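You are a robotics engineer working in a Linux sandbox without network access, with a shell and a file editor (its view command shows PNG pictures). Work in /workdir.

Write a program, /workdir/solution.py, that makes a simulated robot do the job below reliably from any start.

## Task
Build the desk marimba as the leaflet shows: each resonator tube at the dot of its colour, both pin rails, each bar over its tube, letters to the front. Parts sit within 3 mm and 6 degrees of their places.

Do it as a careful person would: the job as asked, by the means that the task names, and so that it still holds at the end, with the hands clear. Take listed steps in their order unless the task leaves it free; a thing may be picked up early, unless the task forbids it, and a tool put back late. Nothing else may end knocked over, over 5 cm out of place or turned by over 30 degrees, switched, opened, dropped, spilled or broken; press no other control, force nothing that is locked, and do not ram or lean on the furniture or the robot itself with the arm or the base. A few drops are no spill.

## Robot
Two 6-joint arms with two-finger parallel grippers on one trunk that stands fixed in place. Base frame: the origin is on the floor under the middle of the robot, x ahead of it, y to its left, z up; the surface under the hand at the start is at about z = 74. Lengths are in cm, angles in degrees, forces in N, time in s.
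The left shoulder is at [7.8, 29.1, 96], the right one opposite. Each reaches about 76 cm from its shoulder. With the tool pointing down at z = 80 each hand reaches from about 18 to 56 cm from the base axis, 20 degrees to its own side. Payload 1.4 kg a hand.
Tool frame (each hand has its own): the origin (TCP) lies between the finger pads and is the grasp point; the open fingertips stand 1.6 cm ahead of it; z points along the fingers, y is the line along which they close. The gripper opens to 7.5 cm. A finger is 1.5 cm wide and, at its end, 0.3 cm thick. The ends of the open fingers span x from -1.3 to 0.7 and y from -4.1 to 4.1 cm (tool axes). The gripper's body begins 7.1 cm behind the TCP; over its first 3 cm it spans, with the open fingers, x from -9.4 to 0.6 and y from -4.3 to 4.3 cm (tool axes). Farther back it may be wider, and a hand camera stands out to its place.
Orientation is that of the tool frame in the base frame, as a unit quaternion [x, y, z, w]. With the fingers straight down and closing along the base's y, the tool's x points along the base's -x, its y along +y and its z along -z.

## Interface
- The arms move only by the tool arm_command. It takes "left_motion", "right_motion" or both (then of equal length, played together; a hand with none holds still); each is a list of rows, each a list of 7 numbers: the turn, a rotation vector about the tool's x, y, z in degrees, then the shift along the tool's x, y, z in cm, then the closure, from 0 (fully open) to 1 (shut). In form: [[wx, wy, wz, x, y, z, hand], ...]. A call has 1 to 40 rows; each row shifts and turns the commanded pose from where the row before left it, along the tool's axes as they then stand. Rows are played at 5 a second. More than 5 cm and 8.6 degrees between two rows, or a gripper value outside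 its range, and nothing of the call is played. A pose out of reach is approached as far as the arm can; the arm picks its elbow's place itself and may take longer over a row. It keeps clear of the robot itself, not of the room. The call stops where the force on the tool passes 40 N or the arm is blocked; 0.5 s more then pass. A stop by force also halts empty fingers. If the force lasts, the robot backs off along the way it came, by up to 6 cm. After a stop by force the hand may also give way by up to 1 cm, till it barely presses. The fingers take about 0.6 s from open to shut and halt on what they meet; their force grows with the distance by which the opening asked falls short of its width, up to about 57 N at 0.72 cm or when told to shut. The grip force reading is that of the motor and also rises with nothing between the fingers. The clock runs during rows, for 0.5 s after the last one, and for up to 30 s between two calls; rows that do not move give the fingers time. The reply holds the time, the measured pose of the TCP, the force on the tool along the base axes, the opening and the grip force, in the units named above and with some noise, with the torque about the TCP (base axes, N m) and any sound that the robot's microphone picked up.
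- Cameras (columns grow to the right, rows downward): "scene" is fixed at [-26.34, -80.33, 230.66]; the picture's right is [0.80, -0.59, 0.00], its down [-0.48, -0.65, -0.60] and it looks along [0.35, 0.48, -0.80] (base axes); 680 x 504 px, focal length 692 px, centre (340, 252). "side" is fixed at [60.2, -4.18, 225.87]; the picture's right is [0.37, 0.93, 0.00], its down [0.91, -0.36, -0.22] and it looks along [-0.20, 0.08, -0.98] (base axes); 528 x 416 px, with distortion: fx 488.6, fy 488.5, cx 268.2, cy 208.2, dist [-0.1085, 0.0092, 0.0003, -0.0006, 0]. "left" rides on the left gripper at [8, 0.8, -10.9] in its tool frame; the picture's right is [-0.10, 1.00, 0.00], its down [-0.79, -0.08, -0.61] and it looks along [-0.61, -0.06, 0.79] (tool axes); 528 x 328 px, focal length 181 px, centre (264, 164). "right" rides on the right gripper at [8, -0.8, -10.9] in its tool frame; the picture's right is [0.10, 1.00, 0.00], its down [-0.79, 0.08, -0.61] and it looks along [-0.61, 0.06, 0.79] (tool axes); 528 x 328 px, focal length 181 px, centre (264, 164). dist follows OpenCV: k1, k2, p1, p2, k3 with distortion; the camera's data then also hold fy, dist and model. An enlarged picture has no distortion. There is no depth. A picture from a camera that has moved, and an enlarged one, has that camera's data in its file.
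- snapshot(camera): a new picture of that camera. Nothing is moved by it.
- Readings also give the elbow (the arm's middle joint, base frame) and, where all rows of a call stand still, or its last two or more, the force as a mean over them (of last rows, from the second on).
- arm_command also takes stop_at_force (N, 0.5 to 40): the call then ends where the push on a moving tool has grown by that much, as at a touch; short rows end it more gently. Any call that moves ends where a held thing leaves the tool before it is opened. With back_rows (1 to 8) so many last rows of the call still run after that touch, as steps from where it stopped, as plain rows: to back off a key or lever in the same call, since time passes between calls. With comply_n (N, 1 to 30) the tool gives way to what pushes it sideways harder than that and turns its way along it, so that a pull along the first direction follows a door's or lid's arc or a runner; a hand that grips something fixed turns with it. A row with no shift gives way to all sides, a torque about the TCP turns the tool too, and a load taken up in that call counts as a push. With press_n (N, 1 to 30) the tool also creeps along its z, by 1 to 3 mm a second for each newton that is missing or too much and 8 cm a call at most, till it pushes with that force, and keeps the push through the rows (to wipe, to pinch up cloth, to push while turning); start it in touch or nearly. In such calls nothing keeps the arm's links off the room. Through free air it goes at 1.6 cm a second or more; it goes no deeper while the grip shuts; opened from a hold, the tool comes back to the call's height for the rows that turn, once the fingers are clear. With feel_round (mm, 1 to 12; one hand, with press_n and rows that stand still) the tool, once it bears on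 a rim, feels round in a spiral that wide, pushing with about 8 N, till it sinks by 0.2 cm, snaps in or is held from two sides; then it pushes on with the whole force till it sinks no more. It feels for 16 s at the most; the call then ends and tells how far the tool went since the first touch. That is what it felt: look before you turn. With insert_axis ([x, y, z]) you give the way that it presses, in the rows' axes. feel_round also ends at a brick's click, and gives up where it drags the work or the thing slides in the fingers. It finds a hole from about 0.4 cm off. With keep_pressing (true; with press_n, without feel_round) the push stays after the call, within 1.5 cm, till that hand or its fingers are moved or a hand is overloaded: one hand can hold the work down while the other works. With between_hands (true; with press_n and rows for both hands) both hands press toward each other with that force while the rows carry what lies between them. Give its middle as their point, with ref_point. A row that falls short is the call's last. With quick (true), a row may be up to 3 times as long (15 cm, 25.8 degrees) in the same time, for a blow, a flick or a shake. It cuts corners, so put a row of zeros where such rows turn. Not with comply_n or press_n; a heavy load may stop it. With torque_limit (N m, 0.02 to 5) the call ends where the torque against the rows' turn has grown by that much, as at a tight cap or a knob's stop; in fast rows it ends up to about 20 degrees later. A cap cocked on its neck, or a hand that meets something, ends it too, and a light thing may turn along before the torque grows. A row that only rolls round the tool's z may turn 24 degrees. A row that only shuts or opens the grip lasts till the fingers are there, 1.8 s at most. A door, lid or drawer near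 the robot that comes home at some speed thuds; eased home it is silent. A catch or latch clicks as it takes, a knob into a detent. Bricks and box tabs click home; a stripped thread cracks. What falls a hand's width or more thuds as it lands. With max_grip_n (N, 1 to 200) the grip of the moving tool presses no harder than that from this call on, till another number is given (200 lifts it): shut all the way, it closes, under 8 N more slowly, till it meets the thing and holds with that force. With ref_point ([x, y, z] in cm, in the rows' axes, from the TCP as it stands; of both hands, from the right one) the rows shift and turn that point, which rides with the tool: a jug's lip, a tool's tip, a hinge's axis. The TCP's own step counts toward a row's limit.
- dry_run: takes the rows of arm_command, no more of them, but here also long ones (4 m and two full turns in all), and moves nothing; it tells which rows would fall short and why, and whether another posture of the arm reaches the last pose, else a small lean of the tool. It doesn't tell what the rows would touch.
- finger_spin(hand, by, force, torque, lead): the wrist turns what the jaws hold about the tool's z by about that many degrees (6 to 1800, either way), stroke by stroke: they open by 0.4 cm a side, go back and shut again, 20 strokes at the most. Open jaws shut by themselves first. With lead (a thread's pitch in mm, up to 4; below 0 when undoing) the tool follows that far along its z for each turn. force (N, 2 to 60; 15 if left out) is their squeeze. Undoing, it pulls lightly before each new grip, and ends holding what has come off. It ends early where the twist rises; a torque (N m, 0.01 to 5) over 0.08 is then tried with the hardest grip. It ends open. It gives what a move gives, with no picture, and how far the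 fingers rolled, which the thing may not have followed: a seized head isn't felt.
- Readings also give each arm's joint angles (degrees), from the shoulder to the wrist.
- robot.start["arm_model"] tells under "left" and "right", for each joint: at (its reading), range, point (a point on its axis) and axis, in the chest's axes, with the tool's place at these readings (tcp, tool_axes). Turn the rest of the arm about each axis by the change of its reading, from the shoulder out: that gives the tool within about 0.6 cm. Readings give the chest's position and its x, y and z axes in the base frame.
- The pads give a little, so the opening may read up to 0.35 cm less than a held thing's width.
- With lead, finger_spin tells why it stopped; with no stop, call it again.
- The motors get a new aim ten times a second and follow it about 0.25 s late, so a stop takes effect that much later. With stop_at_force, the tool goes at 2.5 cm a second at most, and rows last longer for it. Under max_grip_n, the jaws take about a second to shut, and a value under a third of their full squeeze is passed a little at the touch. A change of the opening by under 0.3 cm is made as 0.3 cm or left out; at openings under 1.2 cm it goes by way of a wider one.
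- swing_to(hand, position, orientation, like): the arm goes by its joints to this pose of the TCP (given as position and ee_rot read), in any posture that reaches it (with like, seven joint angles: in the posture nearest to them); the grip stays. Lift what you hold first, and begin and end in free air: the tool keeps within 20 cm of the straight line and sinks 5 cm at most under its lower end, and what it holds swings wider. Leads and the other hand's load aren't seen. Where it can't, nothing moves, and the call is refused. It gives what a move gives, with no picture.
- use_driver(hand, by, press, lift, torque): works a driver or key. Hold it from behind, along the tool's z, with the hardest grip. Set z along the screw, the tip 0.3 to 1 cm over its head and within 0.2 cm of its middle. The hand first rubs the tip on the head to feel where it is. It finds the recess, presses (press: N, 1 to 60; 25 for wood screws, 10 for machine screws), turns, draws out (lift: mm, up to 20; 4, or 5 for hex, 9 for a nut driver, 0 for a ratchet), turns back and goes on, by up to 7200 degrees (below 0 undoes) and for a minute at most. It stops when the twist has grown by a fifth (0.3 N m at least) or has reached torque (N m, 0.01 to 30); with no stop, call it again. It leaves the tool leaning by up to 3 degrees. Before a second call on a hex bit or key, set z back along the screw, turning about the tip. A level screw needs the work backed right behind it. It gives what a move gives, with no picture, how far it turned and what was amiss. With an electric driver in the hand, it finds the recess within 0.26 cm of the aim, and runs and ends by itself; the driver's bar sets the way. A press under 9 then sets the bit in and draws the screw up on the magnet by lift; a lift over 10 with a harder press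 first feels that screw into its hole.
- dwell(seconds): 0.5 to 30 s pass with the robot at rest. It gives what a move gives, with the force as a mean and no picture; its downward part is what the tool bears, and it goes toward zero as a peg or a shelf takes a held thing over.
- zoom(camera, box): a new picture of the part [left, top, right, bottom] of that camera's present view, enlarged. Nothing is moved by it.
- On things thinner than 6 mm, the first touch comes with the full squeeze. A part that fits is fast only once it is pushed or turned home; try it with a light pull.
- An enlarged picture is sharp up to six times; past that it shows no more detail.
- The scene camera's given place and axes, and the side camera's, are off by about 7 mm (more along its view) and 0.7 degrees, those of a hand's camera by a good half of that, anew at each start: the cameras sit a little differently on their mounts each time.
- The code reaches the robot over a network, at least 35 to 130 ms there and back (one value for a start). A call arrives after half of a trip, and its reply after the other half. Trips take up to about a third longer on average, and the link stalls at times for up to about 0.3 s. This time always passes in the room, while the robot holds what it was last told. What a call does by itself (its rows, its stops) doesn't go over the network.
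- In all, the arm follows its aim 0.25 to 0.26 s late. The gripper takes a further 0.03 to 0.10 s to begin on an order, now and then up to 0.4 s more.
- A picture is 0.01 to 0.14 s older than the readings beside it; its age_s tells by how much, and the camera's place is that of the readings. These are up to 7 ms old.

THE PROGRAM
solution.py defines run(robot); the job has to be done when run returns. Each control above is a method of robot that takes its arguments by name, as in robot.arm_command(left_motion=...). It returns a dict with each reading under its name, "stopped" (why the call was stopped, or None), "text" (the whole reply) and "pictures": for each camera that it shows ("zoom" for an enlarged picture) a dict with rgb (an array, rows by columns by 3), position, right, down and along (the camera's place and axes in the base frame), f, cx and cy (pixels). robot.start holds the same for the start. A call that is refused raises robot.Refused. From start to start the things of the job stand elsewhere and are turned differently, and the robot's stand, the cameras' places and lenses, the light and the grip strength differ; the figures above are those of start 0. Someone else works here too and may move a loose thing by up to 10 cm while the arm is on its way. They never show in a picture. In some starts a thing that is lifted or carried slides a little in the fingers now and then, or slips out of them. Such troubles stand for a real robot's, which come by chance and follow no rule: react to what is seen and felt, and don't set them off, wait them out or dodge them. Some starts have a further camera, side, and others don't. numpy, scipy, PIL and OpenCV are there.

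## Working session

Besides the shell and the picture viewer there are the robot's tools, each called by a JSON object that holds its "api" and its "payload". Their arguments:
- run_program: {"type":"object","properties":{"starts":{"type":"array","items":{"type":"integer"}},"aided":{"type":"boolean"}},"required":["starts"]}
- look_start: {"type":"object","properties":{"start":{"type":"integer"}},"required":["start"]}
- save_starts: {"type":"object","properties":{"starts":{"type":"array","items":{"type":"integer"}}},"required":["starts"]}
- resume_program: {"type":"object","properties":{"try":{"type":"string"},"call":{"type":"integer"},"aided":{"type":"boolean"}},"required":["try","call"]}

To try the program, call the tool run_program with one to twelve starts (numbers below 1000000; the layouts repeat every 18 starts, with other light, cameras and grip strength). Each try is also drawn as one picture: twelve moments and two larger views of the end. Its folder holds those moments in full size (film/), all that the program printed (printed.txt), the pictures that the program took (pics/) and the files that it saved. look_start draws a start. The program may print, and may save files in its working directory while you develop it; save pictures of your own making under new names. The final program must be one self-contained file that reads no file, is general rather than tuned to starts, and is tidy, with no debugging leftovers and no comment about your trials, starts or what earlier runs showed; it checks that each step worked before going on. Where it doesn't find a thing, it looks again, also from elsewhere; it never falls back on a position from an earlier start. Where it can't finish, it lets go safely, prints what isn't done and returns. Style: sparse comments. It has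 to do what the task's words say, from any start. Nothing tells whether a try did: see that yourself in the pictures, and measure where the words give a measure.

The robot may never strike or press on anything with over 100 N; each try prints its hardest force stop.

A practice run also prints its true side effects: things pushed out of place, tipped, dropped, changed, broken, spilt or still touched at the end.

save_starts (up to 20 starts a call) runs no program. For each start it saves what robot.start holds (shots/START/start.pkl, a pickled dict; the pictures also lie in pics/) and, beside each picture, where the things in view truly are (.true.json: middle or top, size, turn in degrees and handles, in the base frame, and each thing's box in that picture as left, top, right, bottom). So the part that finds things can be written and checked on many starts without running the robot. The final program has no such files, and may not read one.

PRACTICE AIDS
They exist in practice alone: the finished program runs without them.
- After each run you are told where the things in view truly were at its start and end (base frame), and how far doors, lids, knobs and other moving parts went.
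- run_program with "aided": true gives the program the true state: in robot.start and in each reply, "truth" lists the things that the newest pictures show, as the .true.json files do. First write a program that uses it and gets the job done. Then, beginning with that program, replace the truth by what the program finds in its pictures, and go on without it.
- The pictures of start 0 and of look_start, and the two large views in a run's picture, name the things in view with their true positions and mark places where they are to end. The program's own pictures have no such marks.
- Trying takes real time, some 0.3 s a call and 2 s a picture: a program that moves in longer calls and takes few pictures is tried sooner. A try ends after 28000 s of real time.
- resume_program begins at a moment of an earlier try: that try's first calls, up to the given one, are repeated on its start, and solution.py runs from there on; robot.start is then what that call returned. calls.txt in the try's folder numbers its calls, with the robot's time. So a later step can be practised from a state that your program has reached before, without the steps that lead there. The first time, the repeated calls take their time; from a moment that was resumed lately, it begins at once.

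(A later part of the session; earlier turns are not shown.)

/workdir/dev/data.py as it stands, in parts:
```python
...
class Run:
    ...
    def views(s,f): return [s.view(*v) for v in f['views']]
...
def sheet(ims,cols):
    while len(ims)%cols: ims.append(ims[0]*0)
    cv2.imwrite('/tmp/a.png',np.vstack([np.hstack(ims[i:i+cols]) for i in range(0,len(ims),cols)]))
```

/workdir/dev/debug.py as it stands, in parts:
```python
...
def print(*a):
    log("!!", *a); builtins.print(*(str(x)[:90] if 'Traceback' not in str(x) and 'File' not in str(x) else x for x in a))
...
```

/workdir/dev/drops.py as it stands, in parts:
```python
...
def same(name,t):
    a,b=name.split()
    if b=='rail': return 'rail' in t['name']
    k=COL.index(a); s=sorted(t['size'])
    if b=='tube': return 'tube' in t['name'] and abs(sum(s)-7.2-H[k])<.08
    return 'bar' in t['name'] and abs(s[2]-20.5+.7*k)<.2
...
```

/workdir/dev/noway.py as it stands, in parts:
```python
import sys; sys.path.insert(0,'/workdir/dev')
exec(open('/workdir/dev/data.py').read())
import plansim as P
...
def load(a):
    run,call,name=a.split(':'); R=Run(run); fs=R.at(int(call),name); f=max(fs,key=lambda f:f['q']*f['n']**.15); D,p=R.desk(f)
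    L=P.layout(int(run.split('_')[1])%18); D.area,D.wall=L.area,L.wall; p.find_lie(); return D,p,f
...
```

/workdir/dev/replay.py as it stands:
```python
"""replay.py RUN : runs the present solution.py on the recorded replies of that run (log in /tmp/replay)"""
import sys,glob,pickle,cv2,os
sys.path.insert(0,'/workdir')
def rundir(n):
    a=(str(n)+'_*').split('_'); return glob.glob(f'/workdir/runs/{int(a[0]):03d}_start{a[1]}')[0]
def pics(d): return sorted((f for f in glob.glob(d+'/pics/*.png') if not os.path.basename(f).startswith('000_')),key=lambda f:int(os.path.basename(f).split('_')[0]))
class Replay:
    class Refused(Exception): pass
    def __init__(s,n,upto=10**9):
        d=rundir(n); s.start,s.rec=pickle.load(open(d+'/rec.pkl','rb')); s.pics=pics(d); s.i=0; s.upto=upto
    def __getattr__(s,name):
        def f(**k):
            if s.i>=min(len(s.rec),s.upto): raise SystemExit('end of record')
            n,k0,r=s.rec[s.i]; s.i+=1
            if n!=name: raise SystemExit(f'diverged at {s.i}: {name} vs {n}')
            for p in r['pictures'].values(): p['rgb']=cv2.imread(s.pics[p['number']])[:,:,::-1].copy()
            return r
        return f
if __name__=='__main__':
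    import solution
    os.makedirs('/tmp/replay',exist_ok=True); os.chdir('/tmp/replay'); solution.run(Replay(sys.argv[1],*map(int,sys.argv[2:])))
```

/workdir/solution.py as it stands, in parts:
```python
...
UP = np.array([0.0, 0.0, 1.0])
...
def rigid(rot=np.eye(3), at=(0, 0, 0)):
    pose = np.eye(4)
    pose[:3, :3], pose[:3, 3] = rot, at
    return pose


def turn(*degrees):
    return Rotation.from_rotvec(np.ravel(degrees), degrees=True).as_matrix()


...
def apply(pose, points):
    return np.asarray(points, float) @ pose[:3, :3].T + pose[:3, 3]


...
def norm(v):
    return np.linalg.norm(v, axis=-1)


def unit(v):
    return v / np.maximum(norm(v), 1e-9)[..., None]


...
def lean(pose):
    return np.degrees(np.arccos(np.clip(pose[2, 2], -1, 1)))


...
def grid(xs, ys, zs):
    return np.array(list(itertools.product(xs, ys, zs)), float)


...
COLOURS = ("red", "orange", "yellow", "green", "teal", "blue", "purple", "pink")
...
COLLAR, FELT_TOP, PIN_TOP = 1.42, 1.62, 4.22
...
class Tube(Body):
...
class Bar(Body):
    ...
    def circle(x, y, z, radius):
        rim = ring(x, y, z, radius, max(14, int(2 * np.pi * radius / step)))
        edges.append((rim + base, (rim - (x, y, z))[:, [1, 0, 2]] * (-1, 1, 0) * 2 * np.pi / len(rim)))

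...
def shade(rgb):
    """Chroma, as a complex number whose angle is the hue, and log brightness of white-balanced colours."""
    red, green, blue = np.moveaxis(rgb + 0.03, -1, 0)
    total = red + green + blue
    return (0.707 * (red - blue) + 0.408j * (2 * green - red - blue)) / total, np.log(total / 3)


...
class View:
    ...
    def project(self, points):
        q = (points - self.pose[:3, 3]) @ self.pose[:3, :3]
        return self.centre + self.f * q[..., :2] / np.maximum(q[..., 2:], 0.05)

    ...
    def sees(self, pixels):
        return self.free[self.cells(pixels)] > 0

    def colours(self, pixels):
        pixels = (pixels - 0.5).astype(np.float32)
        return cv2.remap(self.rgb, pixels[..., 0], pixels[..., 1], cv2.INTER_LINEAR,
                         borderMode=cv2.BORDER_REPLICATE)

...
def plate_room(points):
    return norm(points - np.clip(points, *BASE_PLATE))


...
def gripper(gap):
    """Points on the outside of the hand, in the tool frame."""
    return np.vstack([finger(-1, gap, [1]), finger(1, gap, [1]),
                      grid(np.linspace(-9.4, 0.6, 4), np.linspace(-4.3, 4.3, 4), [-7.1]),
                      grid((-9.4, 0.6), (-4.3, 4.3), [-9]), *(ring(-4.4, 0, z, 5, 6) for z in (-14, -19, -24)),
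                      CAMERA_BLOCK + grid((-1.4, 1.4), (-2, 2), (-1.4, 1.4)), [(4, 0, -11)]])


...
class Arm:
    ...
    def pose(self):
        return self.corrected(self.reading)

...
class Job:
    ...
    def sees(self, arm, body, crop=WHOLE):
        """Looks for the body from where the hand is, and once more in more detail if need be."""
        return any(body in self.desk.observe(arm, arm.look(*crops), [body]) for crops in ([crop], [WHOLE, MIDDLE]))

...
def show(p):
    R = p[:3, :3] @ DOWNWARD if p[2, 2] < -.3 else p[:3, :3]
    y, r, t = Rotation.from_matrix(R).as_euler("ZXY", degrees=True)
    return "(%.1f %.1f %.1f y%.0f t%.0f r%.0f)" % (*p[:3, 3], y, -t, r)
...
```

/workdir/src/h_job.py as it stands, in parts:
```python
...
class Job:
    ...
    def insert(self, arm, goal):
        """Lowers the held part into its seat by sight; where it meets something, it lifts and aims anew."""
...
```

```bash
cd /workdir; dev/lg 17_1 357 443 200 | grep -v "travel\|missed" | cut -c1-200; python3 - <<'E'
import sys,pickle; sys.path.insert(0,'dev')
from drops import same
st,rec=pickle.load(open('runs/017_start1/rec.pkl','rb')); last=None
for i in range(365,445):
    o=[(t['centre'],t['yaw'],t['tilt']) for t in rec[i][2].get('truth') or [] if same('blue tube',t)]
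    if o and o!=last: print(i+1,o[0],end='; '); last=o
E
```

```text
357 !! blue tube: the blue tube slipped out
365 sits blue tube .08/120 -1 [-.01 . -.07]
371 observe right level [-.19 .19 .02] | frame .84/1420 [-.07 -.03 -.02] | front rail .86/938 [-.81 -.06 .37] | teal bar .84/381 [-.07 -.11 -.04] | red bar .89/200 [.49 -.26 -.07] | rear rail .88/411 
371 plan blue tube 2 right (39.5 -16.8 77.6 y44 t28 r-1) total 4.6 here .7 end 3.9
373 observe right level [-.21 .22 .34] | blue tube 1.00/52 [-1.95 2.96 5.41] | frame .90/166 [-.2 -.07 -.06] | front rail .84/282 [-.62 -.37 .32] | teal bar 1.00/108 [-.04 -.55 -.12] | red bar .97/67 
373 pick 4.0 off [.41 .1 -9.01] [-1.34 -2.85 -.88] change [.08 -.07 .08] [-.48 -2.02 .24]
375 observe right level [-.01 .17 -.08] | blue tube .98/56 [-1.97 2.65 5.42] | frame .86/100 [-.35 .13 -.09] | teal bar 1.00/126 [-.5 -.44 -.08] | front rail .88/260 [-.31 -.62 .16] | red bar .99/87 [
375 pick 1.7 off [-.5 -.26 -2.58] [.12 .85 .36] change [.15 -.01 .03] [-.69 -1.81 .34]
377 observe right level [.24 -.3 -.03] | blue tube .95/80 [-1.02 1.88 5.42] | teal bar 1.00/160 [-.82 -.13 -.06] | front rail .90/229 [-.43 -.06 .1] | red bar .99/103 [-.16 -.15 -.01]
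377 pick 1.7 off [-. -.02 -.] [.43 1.22 .04] change [.13 . .04] [-.55 -.59 .27]
379 at [-.07 -.04 .02] [-1.8 -.7 .5]
380 gap 3.37 [.4 .4 2.4]
382 grip 1.00/46 [-.61 -.21 .] [-.04 -.06 .]
382 destination direct 2.0 best 3.9
384 observe right level [-.75 1.49 -.37] | front rail .85/206 [.52 -.39 .06] | frame .90/537 [-.02 .01 -.02] | teal bar 1.00/39 [.41 .1 .1]
384 grip 1.00/24 [.68 .31 .] [.01 -.05 .03]
386 observe right level [.25 .32 -.18] | rear rail .85/204 [-.71 -.68 .01] | front rail .97/233 [-.68 .02 -.06] | teal bar 1.00/142 [1.45 -1.34 -.26]
386 grip 1.00/24 [.08 .03 .] [-.01 -.02 .01]
387 put (25.2 -19.8 77.3 y13 t178 r74) [-3.2 -10.2 24.2]
388 TEXT stopped in row 1 (right hand): the force on the tool passed its limit at 40 N (the readings are from after the stop); the commanded pose is now the measured one
388 !! blue tube: the right arm was stopped: stopped in row 1 (right hand): the force on the tool passed its limit at 40 N (the readings are from after the stop); the commanded pose is now the measure
394 observe right level [-.05 -.36 -.14] | frame .82/207 [-.37 -.08 -.23] | front rail .75/677 [-.83 -.39 .39] | teal bar 1.00/298 [-.42 -.8 -.21] | rear rail .81/491 [-.53 -.28 .2] | red bar 1.00/359
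394 plan blue tube 1 left (25.2 -15.3 76.0 y-74 t25 r-4) total 3.7 here .6 end 3.1
397 observe left level [-.14 -.41 .17] | blue tube .83/44 [-54.73 -16.1 1.59] | teal bar .78/90 [-.21 -.05 -.01] | red bar .97/51 [.98 .78 .22]
397 pick 4.0 off [-.34 -2.59 -10.72] [. -.17 -1.11] change [-2.45 -1.3 .3] [-. .09 -.71]
399 observe left level [-.1 .18 .1] | blue tube 1.00/59 [-54.76 -15.82 1.52] | teal bar .78/118 [-.33 .09 .01] | red bar 1.00/50 [.12 .1 -.01]
399 pick 1.7 off [.18 -.19 -2.29] [-.55 .46 .3] change [-2.49 -1.24 .35] [-.06 .68 -.41]
401 observe left level [-.07 .15 .11] | blue tube 1.00/73 [-54.7 -15.88 1.49] | teal bar .98/109 [-.18 .05 .] | red bar .91/46 [.19 -.18 -.04] | pink tube .89/26 [.54 .25 -.]
401 pick 1.7 off [.01 .08 .01] [-.38 .39 .18] change [-2.45 -1.38 .35] [-.25 1.09 -.41]
402 at [-. .04 -.08] [-.7 .9 1.4]
403 gap 3.36 [-.9 3.4 .7]
405 grip 1.00/47 [1.09 .27 .] [.02 .12 -.12]
405 destination direct 1.2 best 2.5
407 observe left level [.05 .38 -.22] | orange bar .94/71 [.33 -.02 .03] | yellow bar .98/72 [-. .06 .07] | purple bar .86/73 [-.06 -.32 -.1] | blue bar .94/78 [1.09 -.19 -.15]
407 grip 1.00/43 [.03 -.11 -.] [-. -.01 .02]
409 observe left level [-.09 .14 -.04] | orange bar 1.00/119 [.1 .03 .01] | yellow bar 1.00/123 [.17 .03 .03] | purple tube .95/52 [.59 -.11 -.27] | purple bar 1.00/100 [.08 -.21 -.08] | blue bar 1.00
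409 grip 1.00/43 [.48 -. -.] [.01 . -.07]
410 put (29.3 39.3 75.3 y46 t-0 r6) [-13.6 4.3 27.9]
413 observe left level [.31 -.21 -.07] | orange bar 1.00/106 [-.29 .2 .09] | purple tube .93/44 [.3 .22 -.21] | yellow bar 1.00/90 [-.07 .36 .13] | purple bar .99/94 [.26 .1 .05] | blue bar 1.00/103 [
418 observe left level [.06 .49 .33] | purple tube .94/87 [1.4 .4 -.69] | rear rail .86/658 [.54 .1 .22] | orange bar .96/205 [-.76 -1.22 -.38] | frame .78/466 [.14 -.28 -.03] | front rail .84/603 [.6
418 plan blue tube 1 left (26.8 41.2 77.0 y-40 t-26 r-6) total 3.8 here 1.0 end 2.8
420 observe left level [.05 .42 -.13] | blue tube .84/27 [36.38 44.19 1.75] | blue bar 1.00/70 [.57 -.27 -.12]
420 pick 4.0 off [-.24 .03 -11.55] [-.18 -.25 -.25] change [.11 -.28 .54] [.08 -.71 -.78]
422 observe left level [.53 -.19 -.41] | blue tube .92/37 [35.99 44.49 2.18] | blue bar 1.00/131 [.84 -.45 -.1]
422 pick 1.7 off [-.09 -.06 -2.4] [.18 .09 -1.03] change [.41 -.45 .26] [.77 -.45 -1.06]
424 observe left level [. . .] | blue tube .94/47 [35.65 44.69 2.13]
424 pick 1.7 off [-.19 -.13 -.15] [.36 1.1 -1.22] change [.39 -.44 .37] [.98 .43 -1.5]
425 at [.03 .03 .01] [-.5 .2 .8]
426 gap 3.42 [2.2 .6 1.6]
428 grip .97/23 [-.79 -.04 .] [-. .24 -.04]
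428 destination direct .8 best 2.3
430 observe left level [-.7 -.68 .29] | frame .83/652 [-.02 -.01 .01]
430 grip .93/27 [-.17 .14 -.] [-. .13 -.04]
432 observe left level [-.34 .24 -.2] | frame .74/351 [-.06 -.32 -.01] | front rail .91/248 [.01 .35 .02] | purple bar .87/28 [1.32 .39 -.08]
432 grip .12/40 [.26 -.02 -.] [-. .1 -.02]
433 put (36.2 9.2 74.4 y90 t-0 r7) [-.2 -.7 1.7]
436 observe left level [-.2 -.28 .05] | frame .84/488 [.1 -.01 .01] | purple bar .90/42 [-1.37 .13 -.06]
441 observe left level [.03 .03 .02] | rear rail .88/1011 [.01 -.05 .01] | frame .82/700 [.29 -.2 .02] | front rail .94/887 [.16 -.1 .06] | purple tube .94/69 [-.7 .36 -.88] | purple bar .88/86 [.21 -
441 plan blue tube 1 left (36.3 9.9 75.9 y4 t7 r-6) total 12.1 here 2.7 end inf
443 observe left level [.03 -.04 -.01] | blue tube .96/29 [-5.21 56.29 .02] | frame .81/384 [.26 -.05 .01] | front rail .86/463 [.57 .26 .12] | purple tube 1.00/64 [.21 .18 -.41] | purple bar .99/80 [
443 pick 4.0 off [.55 -.09 -11.92] [.43 -.13 1.11] change [-.06 .01 .29] [.02 .8 .15]
443 !! blue tube: no way to take the blue tube to its place
443 ===== blue tube FAILED
443 ===== purple tube
443 plan purple tube 0 left (32.3 28.0 77.6 y-45 t27 r0) total 2.8 here 1.0 end 1.8
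366 ([39.7, -17.2, 77.5], -56.0, 180); 380 ([39.8, -17.3, 77.5], -57.0, 179); 381 ([39.8, -17.4, 80.3], -57.0, 179); 383 ([25.1, -18.2, 89.9], -166.0, 105); 385 ([25.1, -17.8, 79.0], -167.0, 104); 387 ([25.4, -17.9, 77.3], -167.0, 103); 388 ([25.4, -18.2, 75.7], -162.0, 83); 389 ([25.6, -18.1, 75.7], -162.0, 83); 403 ([25.7, -18.2, 75.7], -162.0, 84); 404 ([25.7, -18.4, 78.1], -162.0, 84); 405 ([25.7, -18.4, 78.1], -161.0, 84); 406 ([28.9, 38.2, 89.5], 58.0, 8); 408 ([29.6, 37.9, 78.4], 59.0, 8); 410 ([29.6, 38.2, 77.6], 60.0, 5); 411 ([27.0, 40.5, 75.7], 51.0, 83); 426 ([27.0, 40.5, 75.7], 51.0, 84); 427 ([27.1, 40.5, 78.4], 51.0, 84); 429 ([36.6, 10.1, 91.5], 83.0, 167); 430 ([36.7, 10.1, 91.6], 83.0, 167); 431 ([37.4, 9.6, 80.8], 84.0, 168); 432 ([37.4, 9.5, 80.9], 84.0, 168); 433 ([37.2, 9.8, 78.9], 84.0, 169); 434 ([34.5, 10.2, 75.7], 94.0, 83); 
```

```bash
cd /workdir; grep -h " put " runs/017_start*/log.txt | awk '{print}' | sed 's/.*put //' | awk -F'[][]' '{split($2,a," "); if (a[3]>14) n++; t++} END{print n,t}'; for s in 0 1 3 4 6 7 8 12; do awk -v s=$s '/travel/{tr=$0} / put /{split($0,a,"[][]"); split(a[2],f," "); match(tr,/\(.*\)/); t=substr(tr,RSTART,RLENGTH); split(t,q," "); tl=substr(q[5],2)+0; if (tl>38||tl<-30||f[3]>14) {match($0,/\(.*\)/); print s,$1,t,substr($0,RSTART,RLENGTH),a[2]}}' runs/017_start$s/log.txt; done; python3 dev/ov.py 17_1 2 1.2 420:"blue tube" 424:"blue tube" 428:"blue tube" 409:"blue tube"
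```

```text
28 259
0 190 (35.9 7.7 94.1 y45 t53 r-0) (36.2 7.8 74.1 y-46 t0 r0) 0.1 0.4 0.9
0 629 (28.7 55.8 91.7 y15 t60 r0) (29.2 55.8 74.4 y105 t-0 r7)  0.5 -0.4  1.1
1 387 (24.7 -18.1 89.9 y-75 t-45 r0) (25.2 -19.8 77.3 y13 t178 r74)  -3.2 -10.2  24.2
1 410 (28.8 39.4 91.3 y135 t-53 r-0) (29.3 39.3 75.3 y46 t-0 r6) -13.6   4.3  27.9
1 433 (35.9 9.3 91.1 y0 t58 r0) (36.2 9.2 74.4 y90 t-0 r7) -0.2 -0.7  1.7
1 1317 (28.8 3.6 89.7 y-61 t46 r0) (29.4 2.6 74.2 y-152 t-0 r1) -2.4  2.7  7.4
3 123 (21.5 38.7 94.1 y120 t-67 r-0) (32.4 43.5 74.5 y30 t-0 r-0) -1.  -0.7  3.1
3 384 (29.0 -16.8 91.2 y90 t59 r-0) (29.2 -16.2 74.5 y-180 t-0 r8) -0.5  0.8  0.7
3 1400 (28.8 -9.9 89.0 y-60 t14 r0) (29.2 -10.4 74.3 y-150 t0 r1) -2.3 -1.  14.9
4 471 (25.8 -30.2 90.5 y-75 t-45 r-1) (25.7 -29.7 74.0 y-165 t-0 r-0) -0.2  1.1  1.1
4 789 (37.5 38.6 89.9 y7 t27 r0) (37.9 38.7 74.2 y-83 t-0 r-0) -7.8 -2.8 25.4
4 828 (39.9 38.8 89.9 y4 t-4 r-0) (37.2 38.6 74.8 y-86 t-0 r-0)  1.6 -1.6 20.5
4 860 (34.5 38.2 89.9 y4 t19 r1) (37.1 38.2 74.3 y-86 t0 r-1) -5.5 -3.3 30.4
4 898 (37.4 38.1 89.8 y4 t-3 r-1) (36.8 37.9 74.9 y-85 t0 r-1)  3.1 -2.5 26.6
4 1058 (31.9 48.1 89.8 y0 t43 r1) (32.9 48.2 74.3 y-91 t-0 r1) -0.6 -0.3  3.4
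4 1132 (31.8 48.1 89.7 y0 t53 r1) (33.1 48.2 74.5 y-91 t-1 r1) -1.5  0.4  3.7
4 1219 (32.0 48.3 89.8 y-0 t44 r1) (33.0 48.4 74.4 y-92 t-0 r2) -2.4 -1.2  7.7
4 1899 (46.9 -14.9 91.3 y1 t59 r0) (45.1 -14.9 74.0 y-87 t0 r-1) -6.5 -2.4 23. 
4 2406 (44.7 -18.6 89.8 y-30 t51 r0) (43.0 -17.7 74.0 y-120 t0 r0) 0.2 0.7 0.5
4 2487 (36.6 -17.5 90.0 y-0 t44 r-0) (39.9 -17.4 74.1 y-90 t-0 r1) -2.7 -0.6  6.7
4 2573 (36.6 -17.5 90.1 y-0 t50 r-0) (39.6 -17.6 74.2 y-90 t-0 r0) 0.6 0.  0.3
4 3204 (39.0 -29.2 90.0 y-30 t54 r0) (39.6 -29.9 74.1 y-121 t-1 r0) -0.4  1.1  1. 
6 1013 (35.8 10.8 92.9 y30 t60 r0) (36.2 11.0 74.3 y120 t-0 r8) 0.  0.5 1.2
6 1406 (18.8 -6.1 91.9 y0 t-41 r1) (21.8 -1.1 75.3 y-90 t1 r7) -1.9 -2.   5.5
6 2338 (25.5 14.1 89.8 y-90 t47 r-0) (25.6 11.0 74.1 y-180 t-0 r-0) 0.8 0.4 0.7
6 2599 (39.1 34.8 89.7 y-0 t45 r0) (36.4 34.9 74.2 y-90 t-0 r2) -4.1  0.1  8.7
6 2679 (41.5 34.8 89.7 y0 t45 r-0) (38.4 35.0 74.3 y-90 t0 r1) -1.1  0.4  3.8
6 2947 (27.6 25.5 90.2 y-60 t0 r4) (28.7 23.0 74.2 y-150 t0 r-0) -0.9  0.3 21.3
6 2966 (27.6 25.5 90.2 y-61 t-0 r5) (28.8 23.1 74.1 y-150 t1 r-0) -2.3 -1.  17.3
6 3042 (27.7 25.3 90.2 y-60 t-1 r5) (28.7 23.0 74.2 y-150 t1 r-1) -2.3  0.4 16.6
6 3080 (27.6 25.4 90.2 y-60 t0 r4) (28.8 23.1 74.1 y-150 t1 r-1) -0.6 -1.3 19.7
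6 3118 (27.6 25.4 90.2 y-61 t0 r4) (28.8 23.1 74.1 y-150 t1 r-1) -0.7 -1.7 17.5
6 3156 (27.6 25.5 90.2 y-61 t-0 r4) (28.7 23.0 74.3 y-150 t1 r-1)  0.6 -0.6 25.7
6 3194 (27.6 25.5 90.2 y-60 t0 r4) (28.8 23.0 74.2 y-150 t0 r-0) -1.8 -1.3 18.3
6 3262 (40.1 -20.3 90.7 y6 t56 r1) (38.5 -20.2 74.1 y-82 t-0 r0) -0.8 -0.6  1. 
6 3532 (29.9 -20.6 89.9 y-60 t39 r0) (29.2 -19.0 74.1 y-150 t-0 r0) 0.5 0.1 1.3
6 3660 (41.2 35.1 89.8 y-0 t45 r-0) (39.8 35.0 74.2 y-90 t-0 r1) -1.8  1.   3.1
6 4118 (41.3 -4.7 90.9 y-18 t22 r-0) (41.2 -5.1 85.4 y-108 t1 r-7) -5.  -2.8 28.4
6 4357 (28.5 -36.2 90.0 y-60 t0 r2) (25.3 -31.0 74.3 y-150 t1 r-1)  1.2 -4.8 15.2
6 4395 (28.4 -36.2 90.3 y-59 t1 r4) (25.5 -30.8 74.2 y-150 t0 r-1) -1.7 -0.5 15.2
6 4414 (28.5 -36.1 90.1 y-60 t0 r2) (25.2 -30.9 74.2 y-150 t0 r-1)  2.4 -3.4 18.2
7 115 (26.8 -34.7 94.5 y-90 t-52 r1) (32.4 -35.8 74.3 y180 t0 r8) -2.   1.   0.6
7 1549 (36.0 -35.9 90.8 y-90 t-0 r1) (35.9 -35.3 74.8 y180 t0 r-2) -6.2 -4.4 27.4
7 3495 (36.6 -22.8 89.7 y-5 t47 r0) (37.5 -22.7 74.5 y-95 t-1 r2) -2.2 -0.2  5.9
7 3548 (36.9 -22.5 90.0 y-5 t54 r0) (38.6 -22.4 74.8 y-94 t-0 r2) -0.9 -0.7  3.6
7 3703 (37.3 -4.1 91.0 y-2 t37 r-0) (37.8 -4.1 83.7 y-93 t1 r-11) -9.8 -3.1 24.2
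7 3770 (25.5 -17.4 89.7 y-90 t52 r0) (25.5 -18.0 74.3 y180 t0 r0) -2.2  3.6  8.3
7 3862 (37.3 -3.9 91.4 y-3 t37 r-1) (37.7 -4.1 83.2 y-93 t1 r-12) -9.7 -2.9 18. 
7 3933 (36.7 -5.6 89.9 y3 t23 r0) (40.0 -6.1 84.5 y-88 t2 r-5)  7.   3.4 28.5
7 4100 (37.5 -8.8 91.1 y-7 t39 r2) (37.7 -8.5 83.3 y-97 t-3 r-10) -3.3 -1.7  9.7
7 4171 (25.5 -17.4 89.7 y-90 t50 r0) (25.6 -18.7 74.6 y179 t-1 r2) -0.3  1.4  2.8
7 4271 (37.3 -8.3 90.8 y-3 t42 r-0) (37.8 -8.2 83.3 y-93 t1 r-9) -6.9 -2.  15.8
7 4449 (37.5 -12.6 90.8 y-3 t39 r-0) (37.9 -12.4 83.3 y-93 t-0 r-9) -5.8 -2.4 12.8
8 108 (25.1 -16.6 94.4 y-45 t-54 r1) (32.6 -10.2 74.0 y-135 t-0 r-0) -2.7 -0.3  0.5
8 460 (25.5 41.0 90.0 y90 t-45 r0) (25.5 42.8 77.6 y-178 t-178 r74) -2.3  3.2 13.2
8 532 (28.8 38.0 91.1 y120 t-52 r-0) (29.1 37.5 74.9 y30 t-1 r6) -5.2  2.7 15.7
8 560 (36.0 13.5 91.1 y-90 t55 r-1) (36.0 13.3 74.4 y-0 t0 r7) -0.5  0.7  1.3
8 2336 (25.8 14.4 89.8 y-91 t53 r-0) (25.5 13.5 74.3 y179 t1 r1) -2.8  1.5  5.3
8 3205 (25.5 8.2 89.7 y-91 t49 r0) (26.0 6.4 75.1 y178 t-1 r4) -2.8  7.6 17.2
8 3331 (25.5 4.6 89.8 y-90 t50 r-0) (25.8 0.4 75.3 y178 t-1 r4) -3.1  4.  13.8
8 3445 (32.5 -9.2 89.7 y-27 t47 r-0) (33.0 -9.6 74.1 y-117 t0 r0) -0.8  0.3  4.8
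8 3517 (32.7 -9.1 89.7 y-27 t52 r-0) (33.2 -9.5 74.1 y-117 t0 r1) -1.5  2.5  4.8
8 4745 (35.6 -10.4 90.1 y-0 t28 r-0) (36.3 -10.2 74.7 y-90 t-0 r0) -7.6 -3.2 26.8
12 206 (22.5 -20.3 92.2 y-45 t-52 r1) (22.1 -19.4 74.1 y-135 t-1 r-0) -0.2  0.9  0.8
12 1009 (35.6 4.3 90.8 y-0 t49 r0) (36.1 4.4 74.1 y-90 t0 r0) -0.8 -0.1  1.9
12 1355 (28.7 21.2 89.1 y90 t27 r0) (29.1 22.2 74.8 y-0 t-0 r-0) -2.  -3.4 15. 
```

View /tmp/a.png

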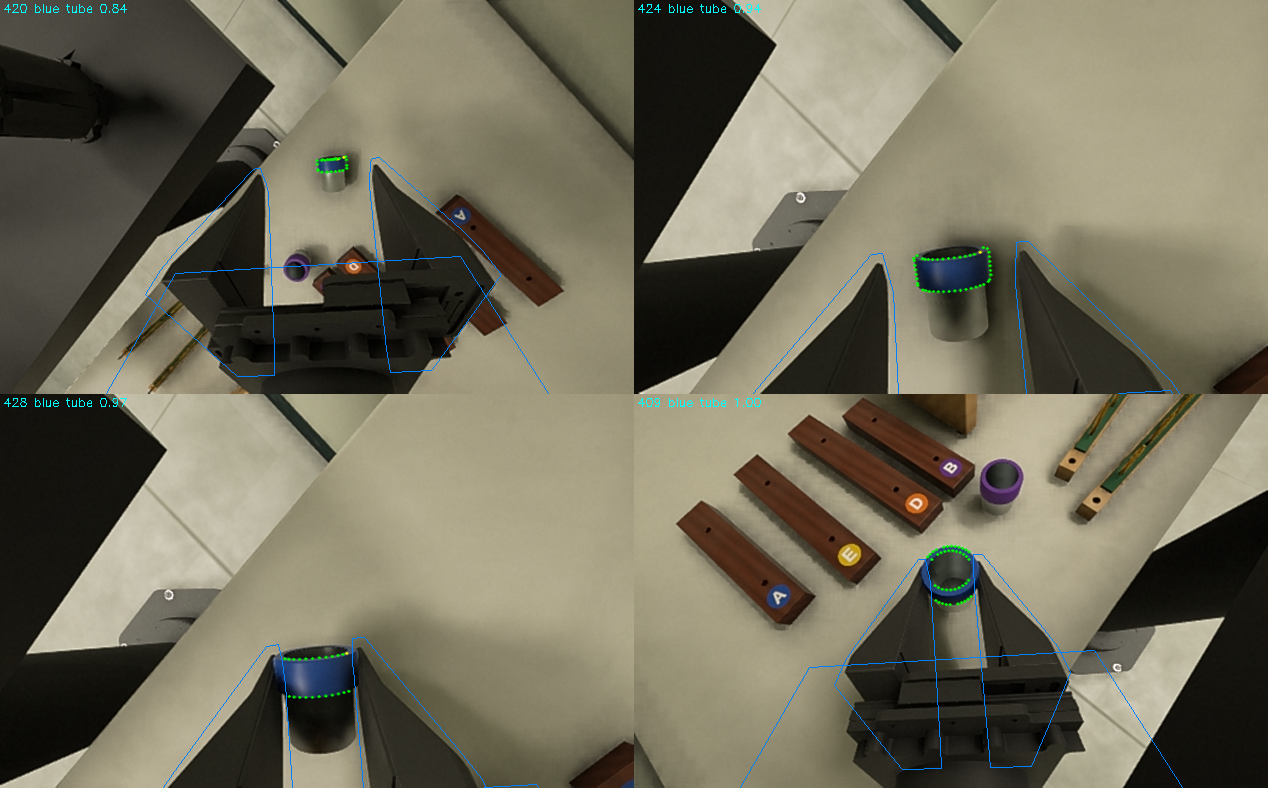

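```bash
cd /workdir; python3 - <<'E'
import sys,pickle; sys.path[:0]=['.','dev']
from solution import *
import builtins; print=builtins.print
for s,c,h in ((1,387,'right'),(1,410,'left'),(8,460,'left'),(8,532,'left'),(4,471,'right'),(12,206,'right'),(6,1406,'right')):
    st,rec=pickle.load(open(f'runs/017_start{s}/rec.pkl','rb')); r=rec[c-1][2]
    T=rigid(Rotation.from_quat(r[h+'_ee_rot']).as_matrix(),r[h+'_position']); g=gripper(3.4); P=apply(T,g); i=P[:,2].argmin()
    print(s,c,show(T),'lowest',g[i],P[i],'body',P[g[:,2]<-6][:,2].min().round(1),'plate',plate_room(P).min().round(1),r[h+'_ft_force'],r[h+'_wrist_torque'],r[h+'_joint angles'],[l[:120] for l in r['text'].splitlines() if 'lean' in l or 'short' in l])
E
```

```text
1 387 (24.7 -17.9 77.0 y-75 t-46 r1) lowest [-8.77 -4.   -6.  ] [ 23.52 -28.99  74.69] body 74.9 plate 5.2 [-3.2, -10.2, 24.2] [-2.5, -1.36, -0.92] [-6.5, 38.6, 0.0, 140.3, 20.7, 47.2, 60.7] []
1 410 (28.9 39.6 79.0 y136 t-57 r-1) lowest [-9.5  4.  -7. ] [18.24 44.44 74.83] body 74.8 plate 3.0 [-13.6, 4.3, 27.9] [2.88, 1.93, 1.17] [-61.9, 41.8, 0.0, 136.5, 23.1, 36.3, 62.7] []
8 460 (25.5 41.0 77.6 y90 t-47 r3) lowest [-8.77 -4.   -6.  ] [29.26 51.36 75.02] body 75.2 plate 5.8 [-2.3, 3.2, 13.2] [1.56, -0.25, 0.19] [-53.0, 53.4, 0.0, 105.0, 63.5, 65.2, 29.1] []
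8 532 (28.9 38.0 78.7 y120 t-54 r5) lowest [-9.5 -4.  -7. ] [26.35 49.54 74.82] body 74.8 plate 4.3 [-5.2, 2.7, 15.7] [1.85, 0.61, 0.54] [-55.5, 46.0, 0.0, 124.9, 42.3, 44.6, 53.1] []
4 471 (26.0 -30.2 78.7 y-75 t-47 r-4) lowest [-8.77  4.   -6.  ] [ 32.41 -39.28  76.18] body 76.3 plate 7.1 [-0.2, 1.1, 1.1] [0.02, 0.02, 0.01] [-30.9, 45.2, 0.0, 118.9, 54.9, 62.0, 35.6] []
12 206 (22.6 -20.1 79.6 y-45 t-53 r-1) lowest [-8.77  4.   -6.  ] [ 32.46 -24.44  76.14] body 76.2 plate 3.6 [-0.2, 0.9, 0.8] [0.03, 0.01, -0.04] [-2.8, 47.7, 0.0, 118.9, 58.0, 57.7, 29.3] []
6 1406 (21.5 -1.0 79.5 y-0 t-43 r4) lowest [-1.2 -2.   1.5] [21.32 -2.89 77.43] body 77.9 plate 3.6 [-1.9, -2.0, 5.5] [-0.13, 0.14, 0.02] [43.4, 59.2, 0.0, 80.0, 73.0, 59.7, 33.0] ['the right forearm leant on something, up to 19 N']
```

```bash
cd /workdir; cat > /tmp/lying.py <<'E'
exec(open('/workdir/dev/data.py').read())
from drops import same
from solution import *
import builtins; print=builtins.print
cases=[]
for s in (0,1,3,4,6,7,8,12):
    R=Run(f'17_{s}'); calls={}
    for f in R.F:
        if 'tube' in f['name'] and 60<lean(f['pose'])<120 and f['q']>.7 and f['n']>=22 and f['pose'][2,3]<78:
            k=(f['call'],f['name'])
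            if k not in calls or f['q']*f['n']**.15>calls[k]['q']*calls[k]['n']**.15: calls[k]=f
    per={}
    for (c,name),f in calls.items():
        t=[t for t in R.rec[c-1][2].get('truth') or [] if same(name,t)]
        if not t or not 60<t[0]['tilt']<120: continue
        tube=Tube(COLOURS.index(name.split()[0])); col=apply(f['pose'],(0,0,tube.high[2]-.7))
        if norm(col-t[0]['centre'])>6: continue
        key=(name,tuple(np.round(t[0]['centre']))); per[key]=per.get(key,0)+1
        if per[key]>7: continue
        cases.append((s,c,name,f,t[0]))
pickle.dump(cases,open('/tmp/lying.pkl','wb')); print(len(cases))
E
python3 /tmp/lying.py; cat > /tmp/lying2.py <<'E'
exec(open('/workdir/dev/data.py').read())
from solution import *
import builtins; print=builtins.print
def streaks(views,tube,pose):
    shown=[]
    for view in views:
        across=np.outer(np.linspace(-1.8,1.8,13),unit(np.cross(pose[:3,2],(view.pose-pose)[:3,3])))
        pixels=view.project(apply(pose,grid([0],[0],tube.entry-np.array([1,1.35,1.7])))[:,None]+across)
        chroma,brightness=shade(view.colours(pixels)); seen=view.sees(pixels); seen=seen[:,1:]&seen[:,:-1]; grey=abs(chroma)<.08
        shown.extend((np.tanh(abs(np.diff(brightness))/.15)*grey[:,1:]*grey[:,:-1])[seen])
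    return np.mean(shown) if len(shown)>12 else np.nan
Rs={}; ims=[]
for s,c,name,f,t in pickle.load(open('/tmp/lying.pkl','rb')):
    if s not in Rs: Rs={s:Run(f'17_{s}')}
    V=Rs[s].views(f); tube=Tube(COLOURS.index(name.split()[0])); p=f['pose']; q=p@rigid(turn(180,0,0),(2*tube.entry+COLLAR)*UP)
    cos=p[:3,2]@unit((V[0].pose-p)[:3,3]); a,b=streaks(V,tube,p),streaks(V,tube,q)
    v=max(V,key=lambda v:v.sees(v.project(p[:3,3]))*v.f); m=apply(p,(0,0,tube.entry+.7)); cpx=v.project(m); h=4.5*v.f/((m-v.pose[:3,3])@v.pose[:3,2]); sc=55/h
    im=np.clip(v.rgb[...,::-1]*170,0,255).astype(np.uint8); im=cv2.warpAffine(im,np.array([[sc,0,55-cpx[0]*sc],[0,sc,55-cpx[1]*sc]]),(110,110),flags=cv2.INTER_CUBIC)
    e=(v.project(apply(q if b>a else p,(0,0,tube.entry-1.5)))-cpx)*sc+55; cv2.circle(im,tuple(e.astype(int)),2,(0,0,255) if b>a else (0,255,0),-1)
    cv2.putText(im,'%.1f %.2f %.2f'%(cos,a,b),(1,9),0,.33,(255,0,0)); ims.append(im)
sheet(ims[:104],13)
E
python3 /tmp/lying2.py && echo ok
```

```text
151
ok
```

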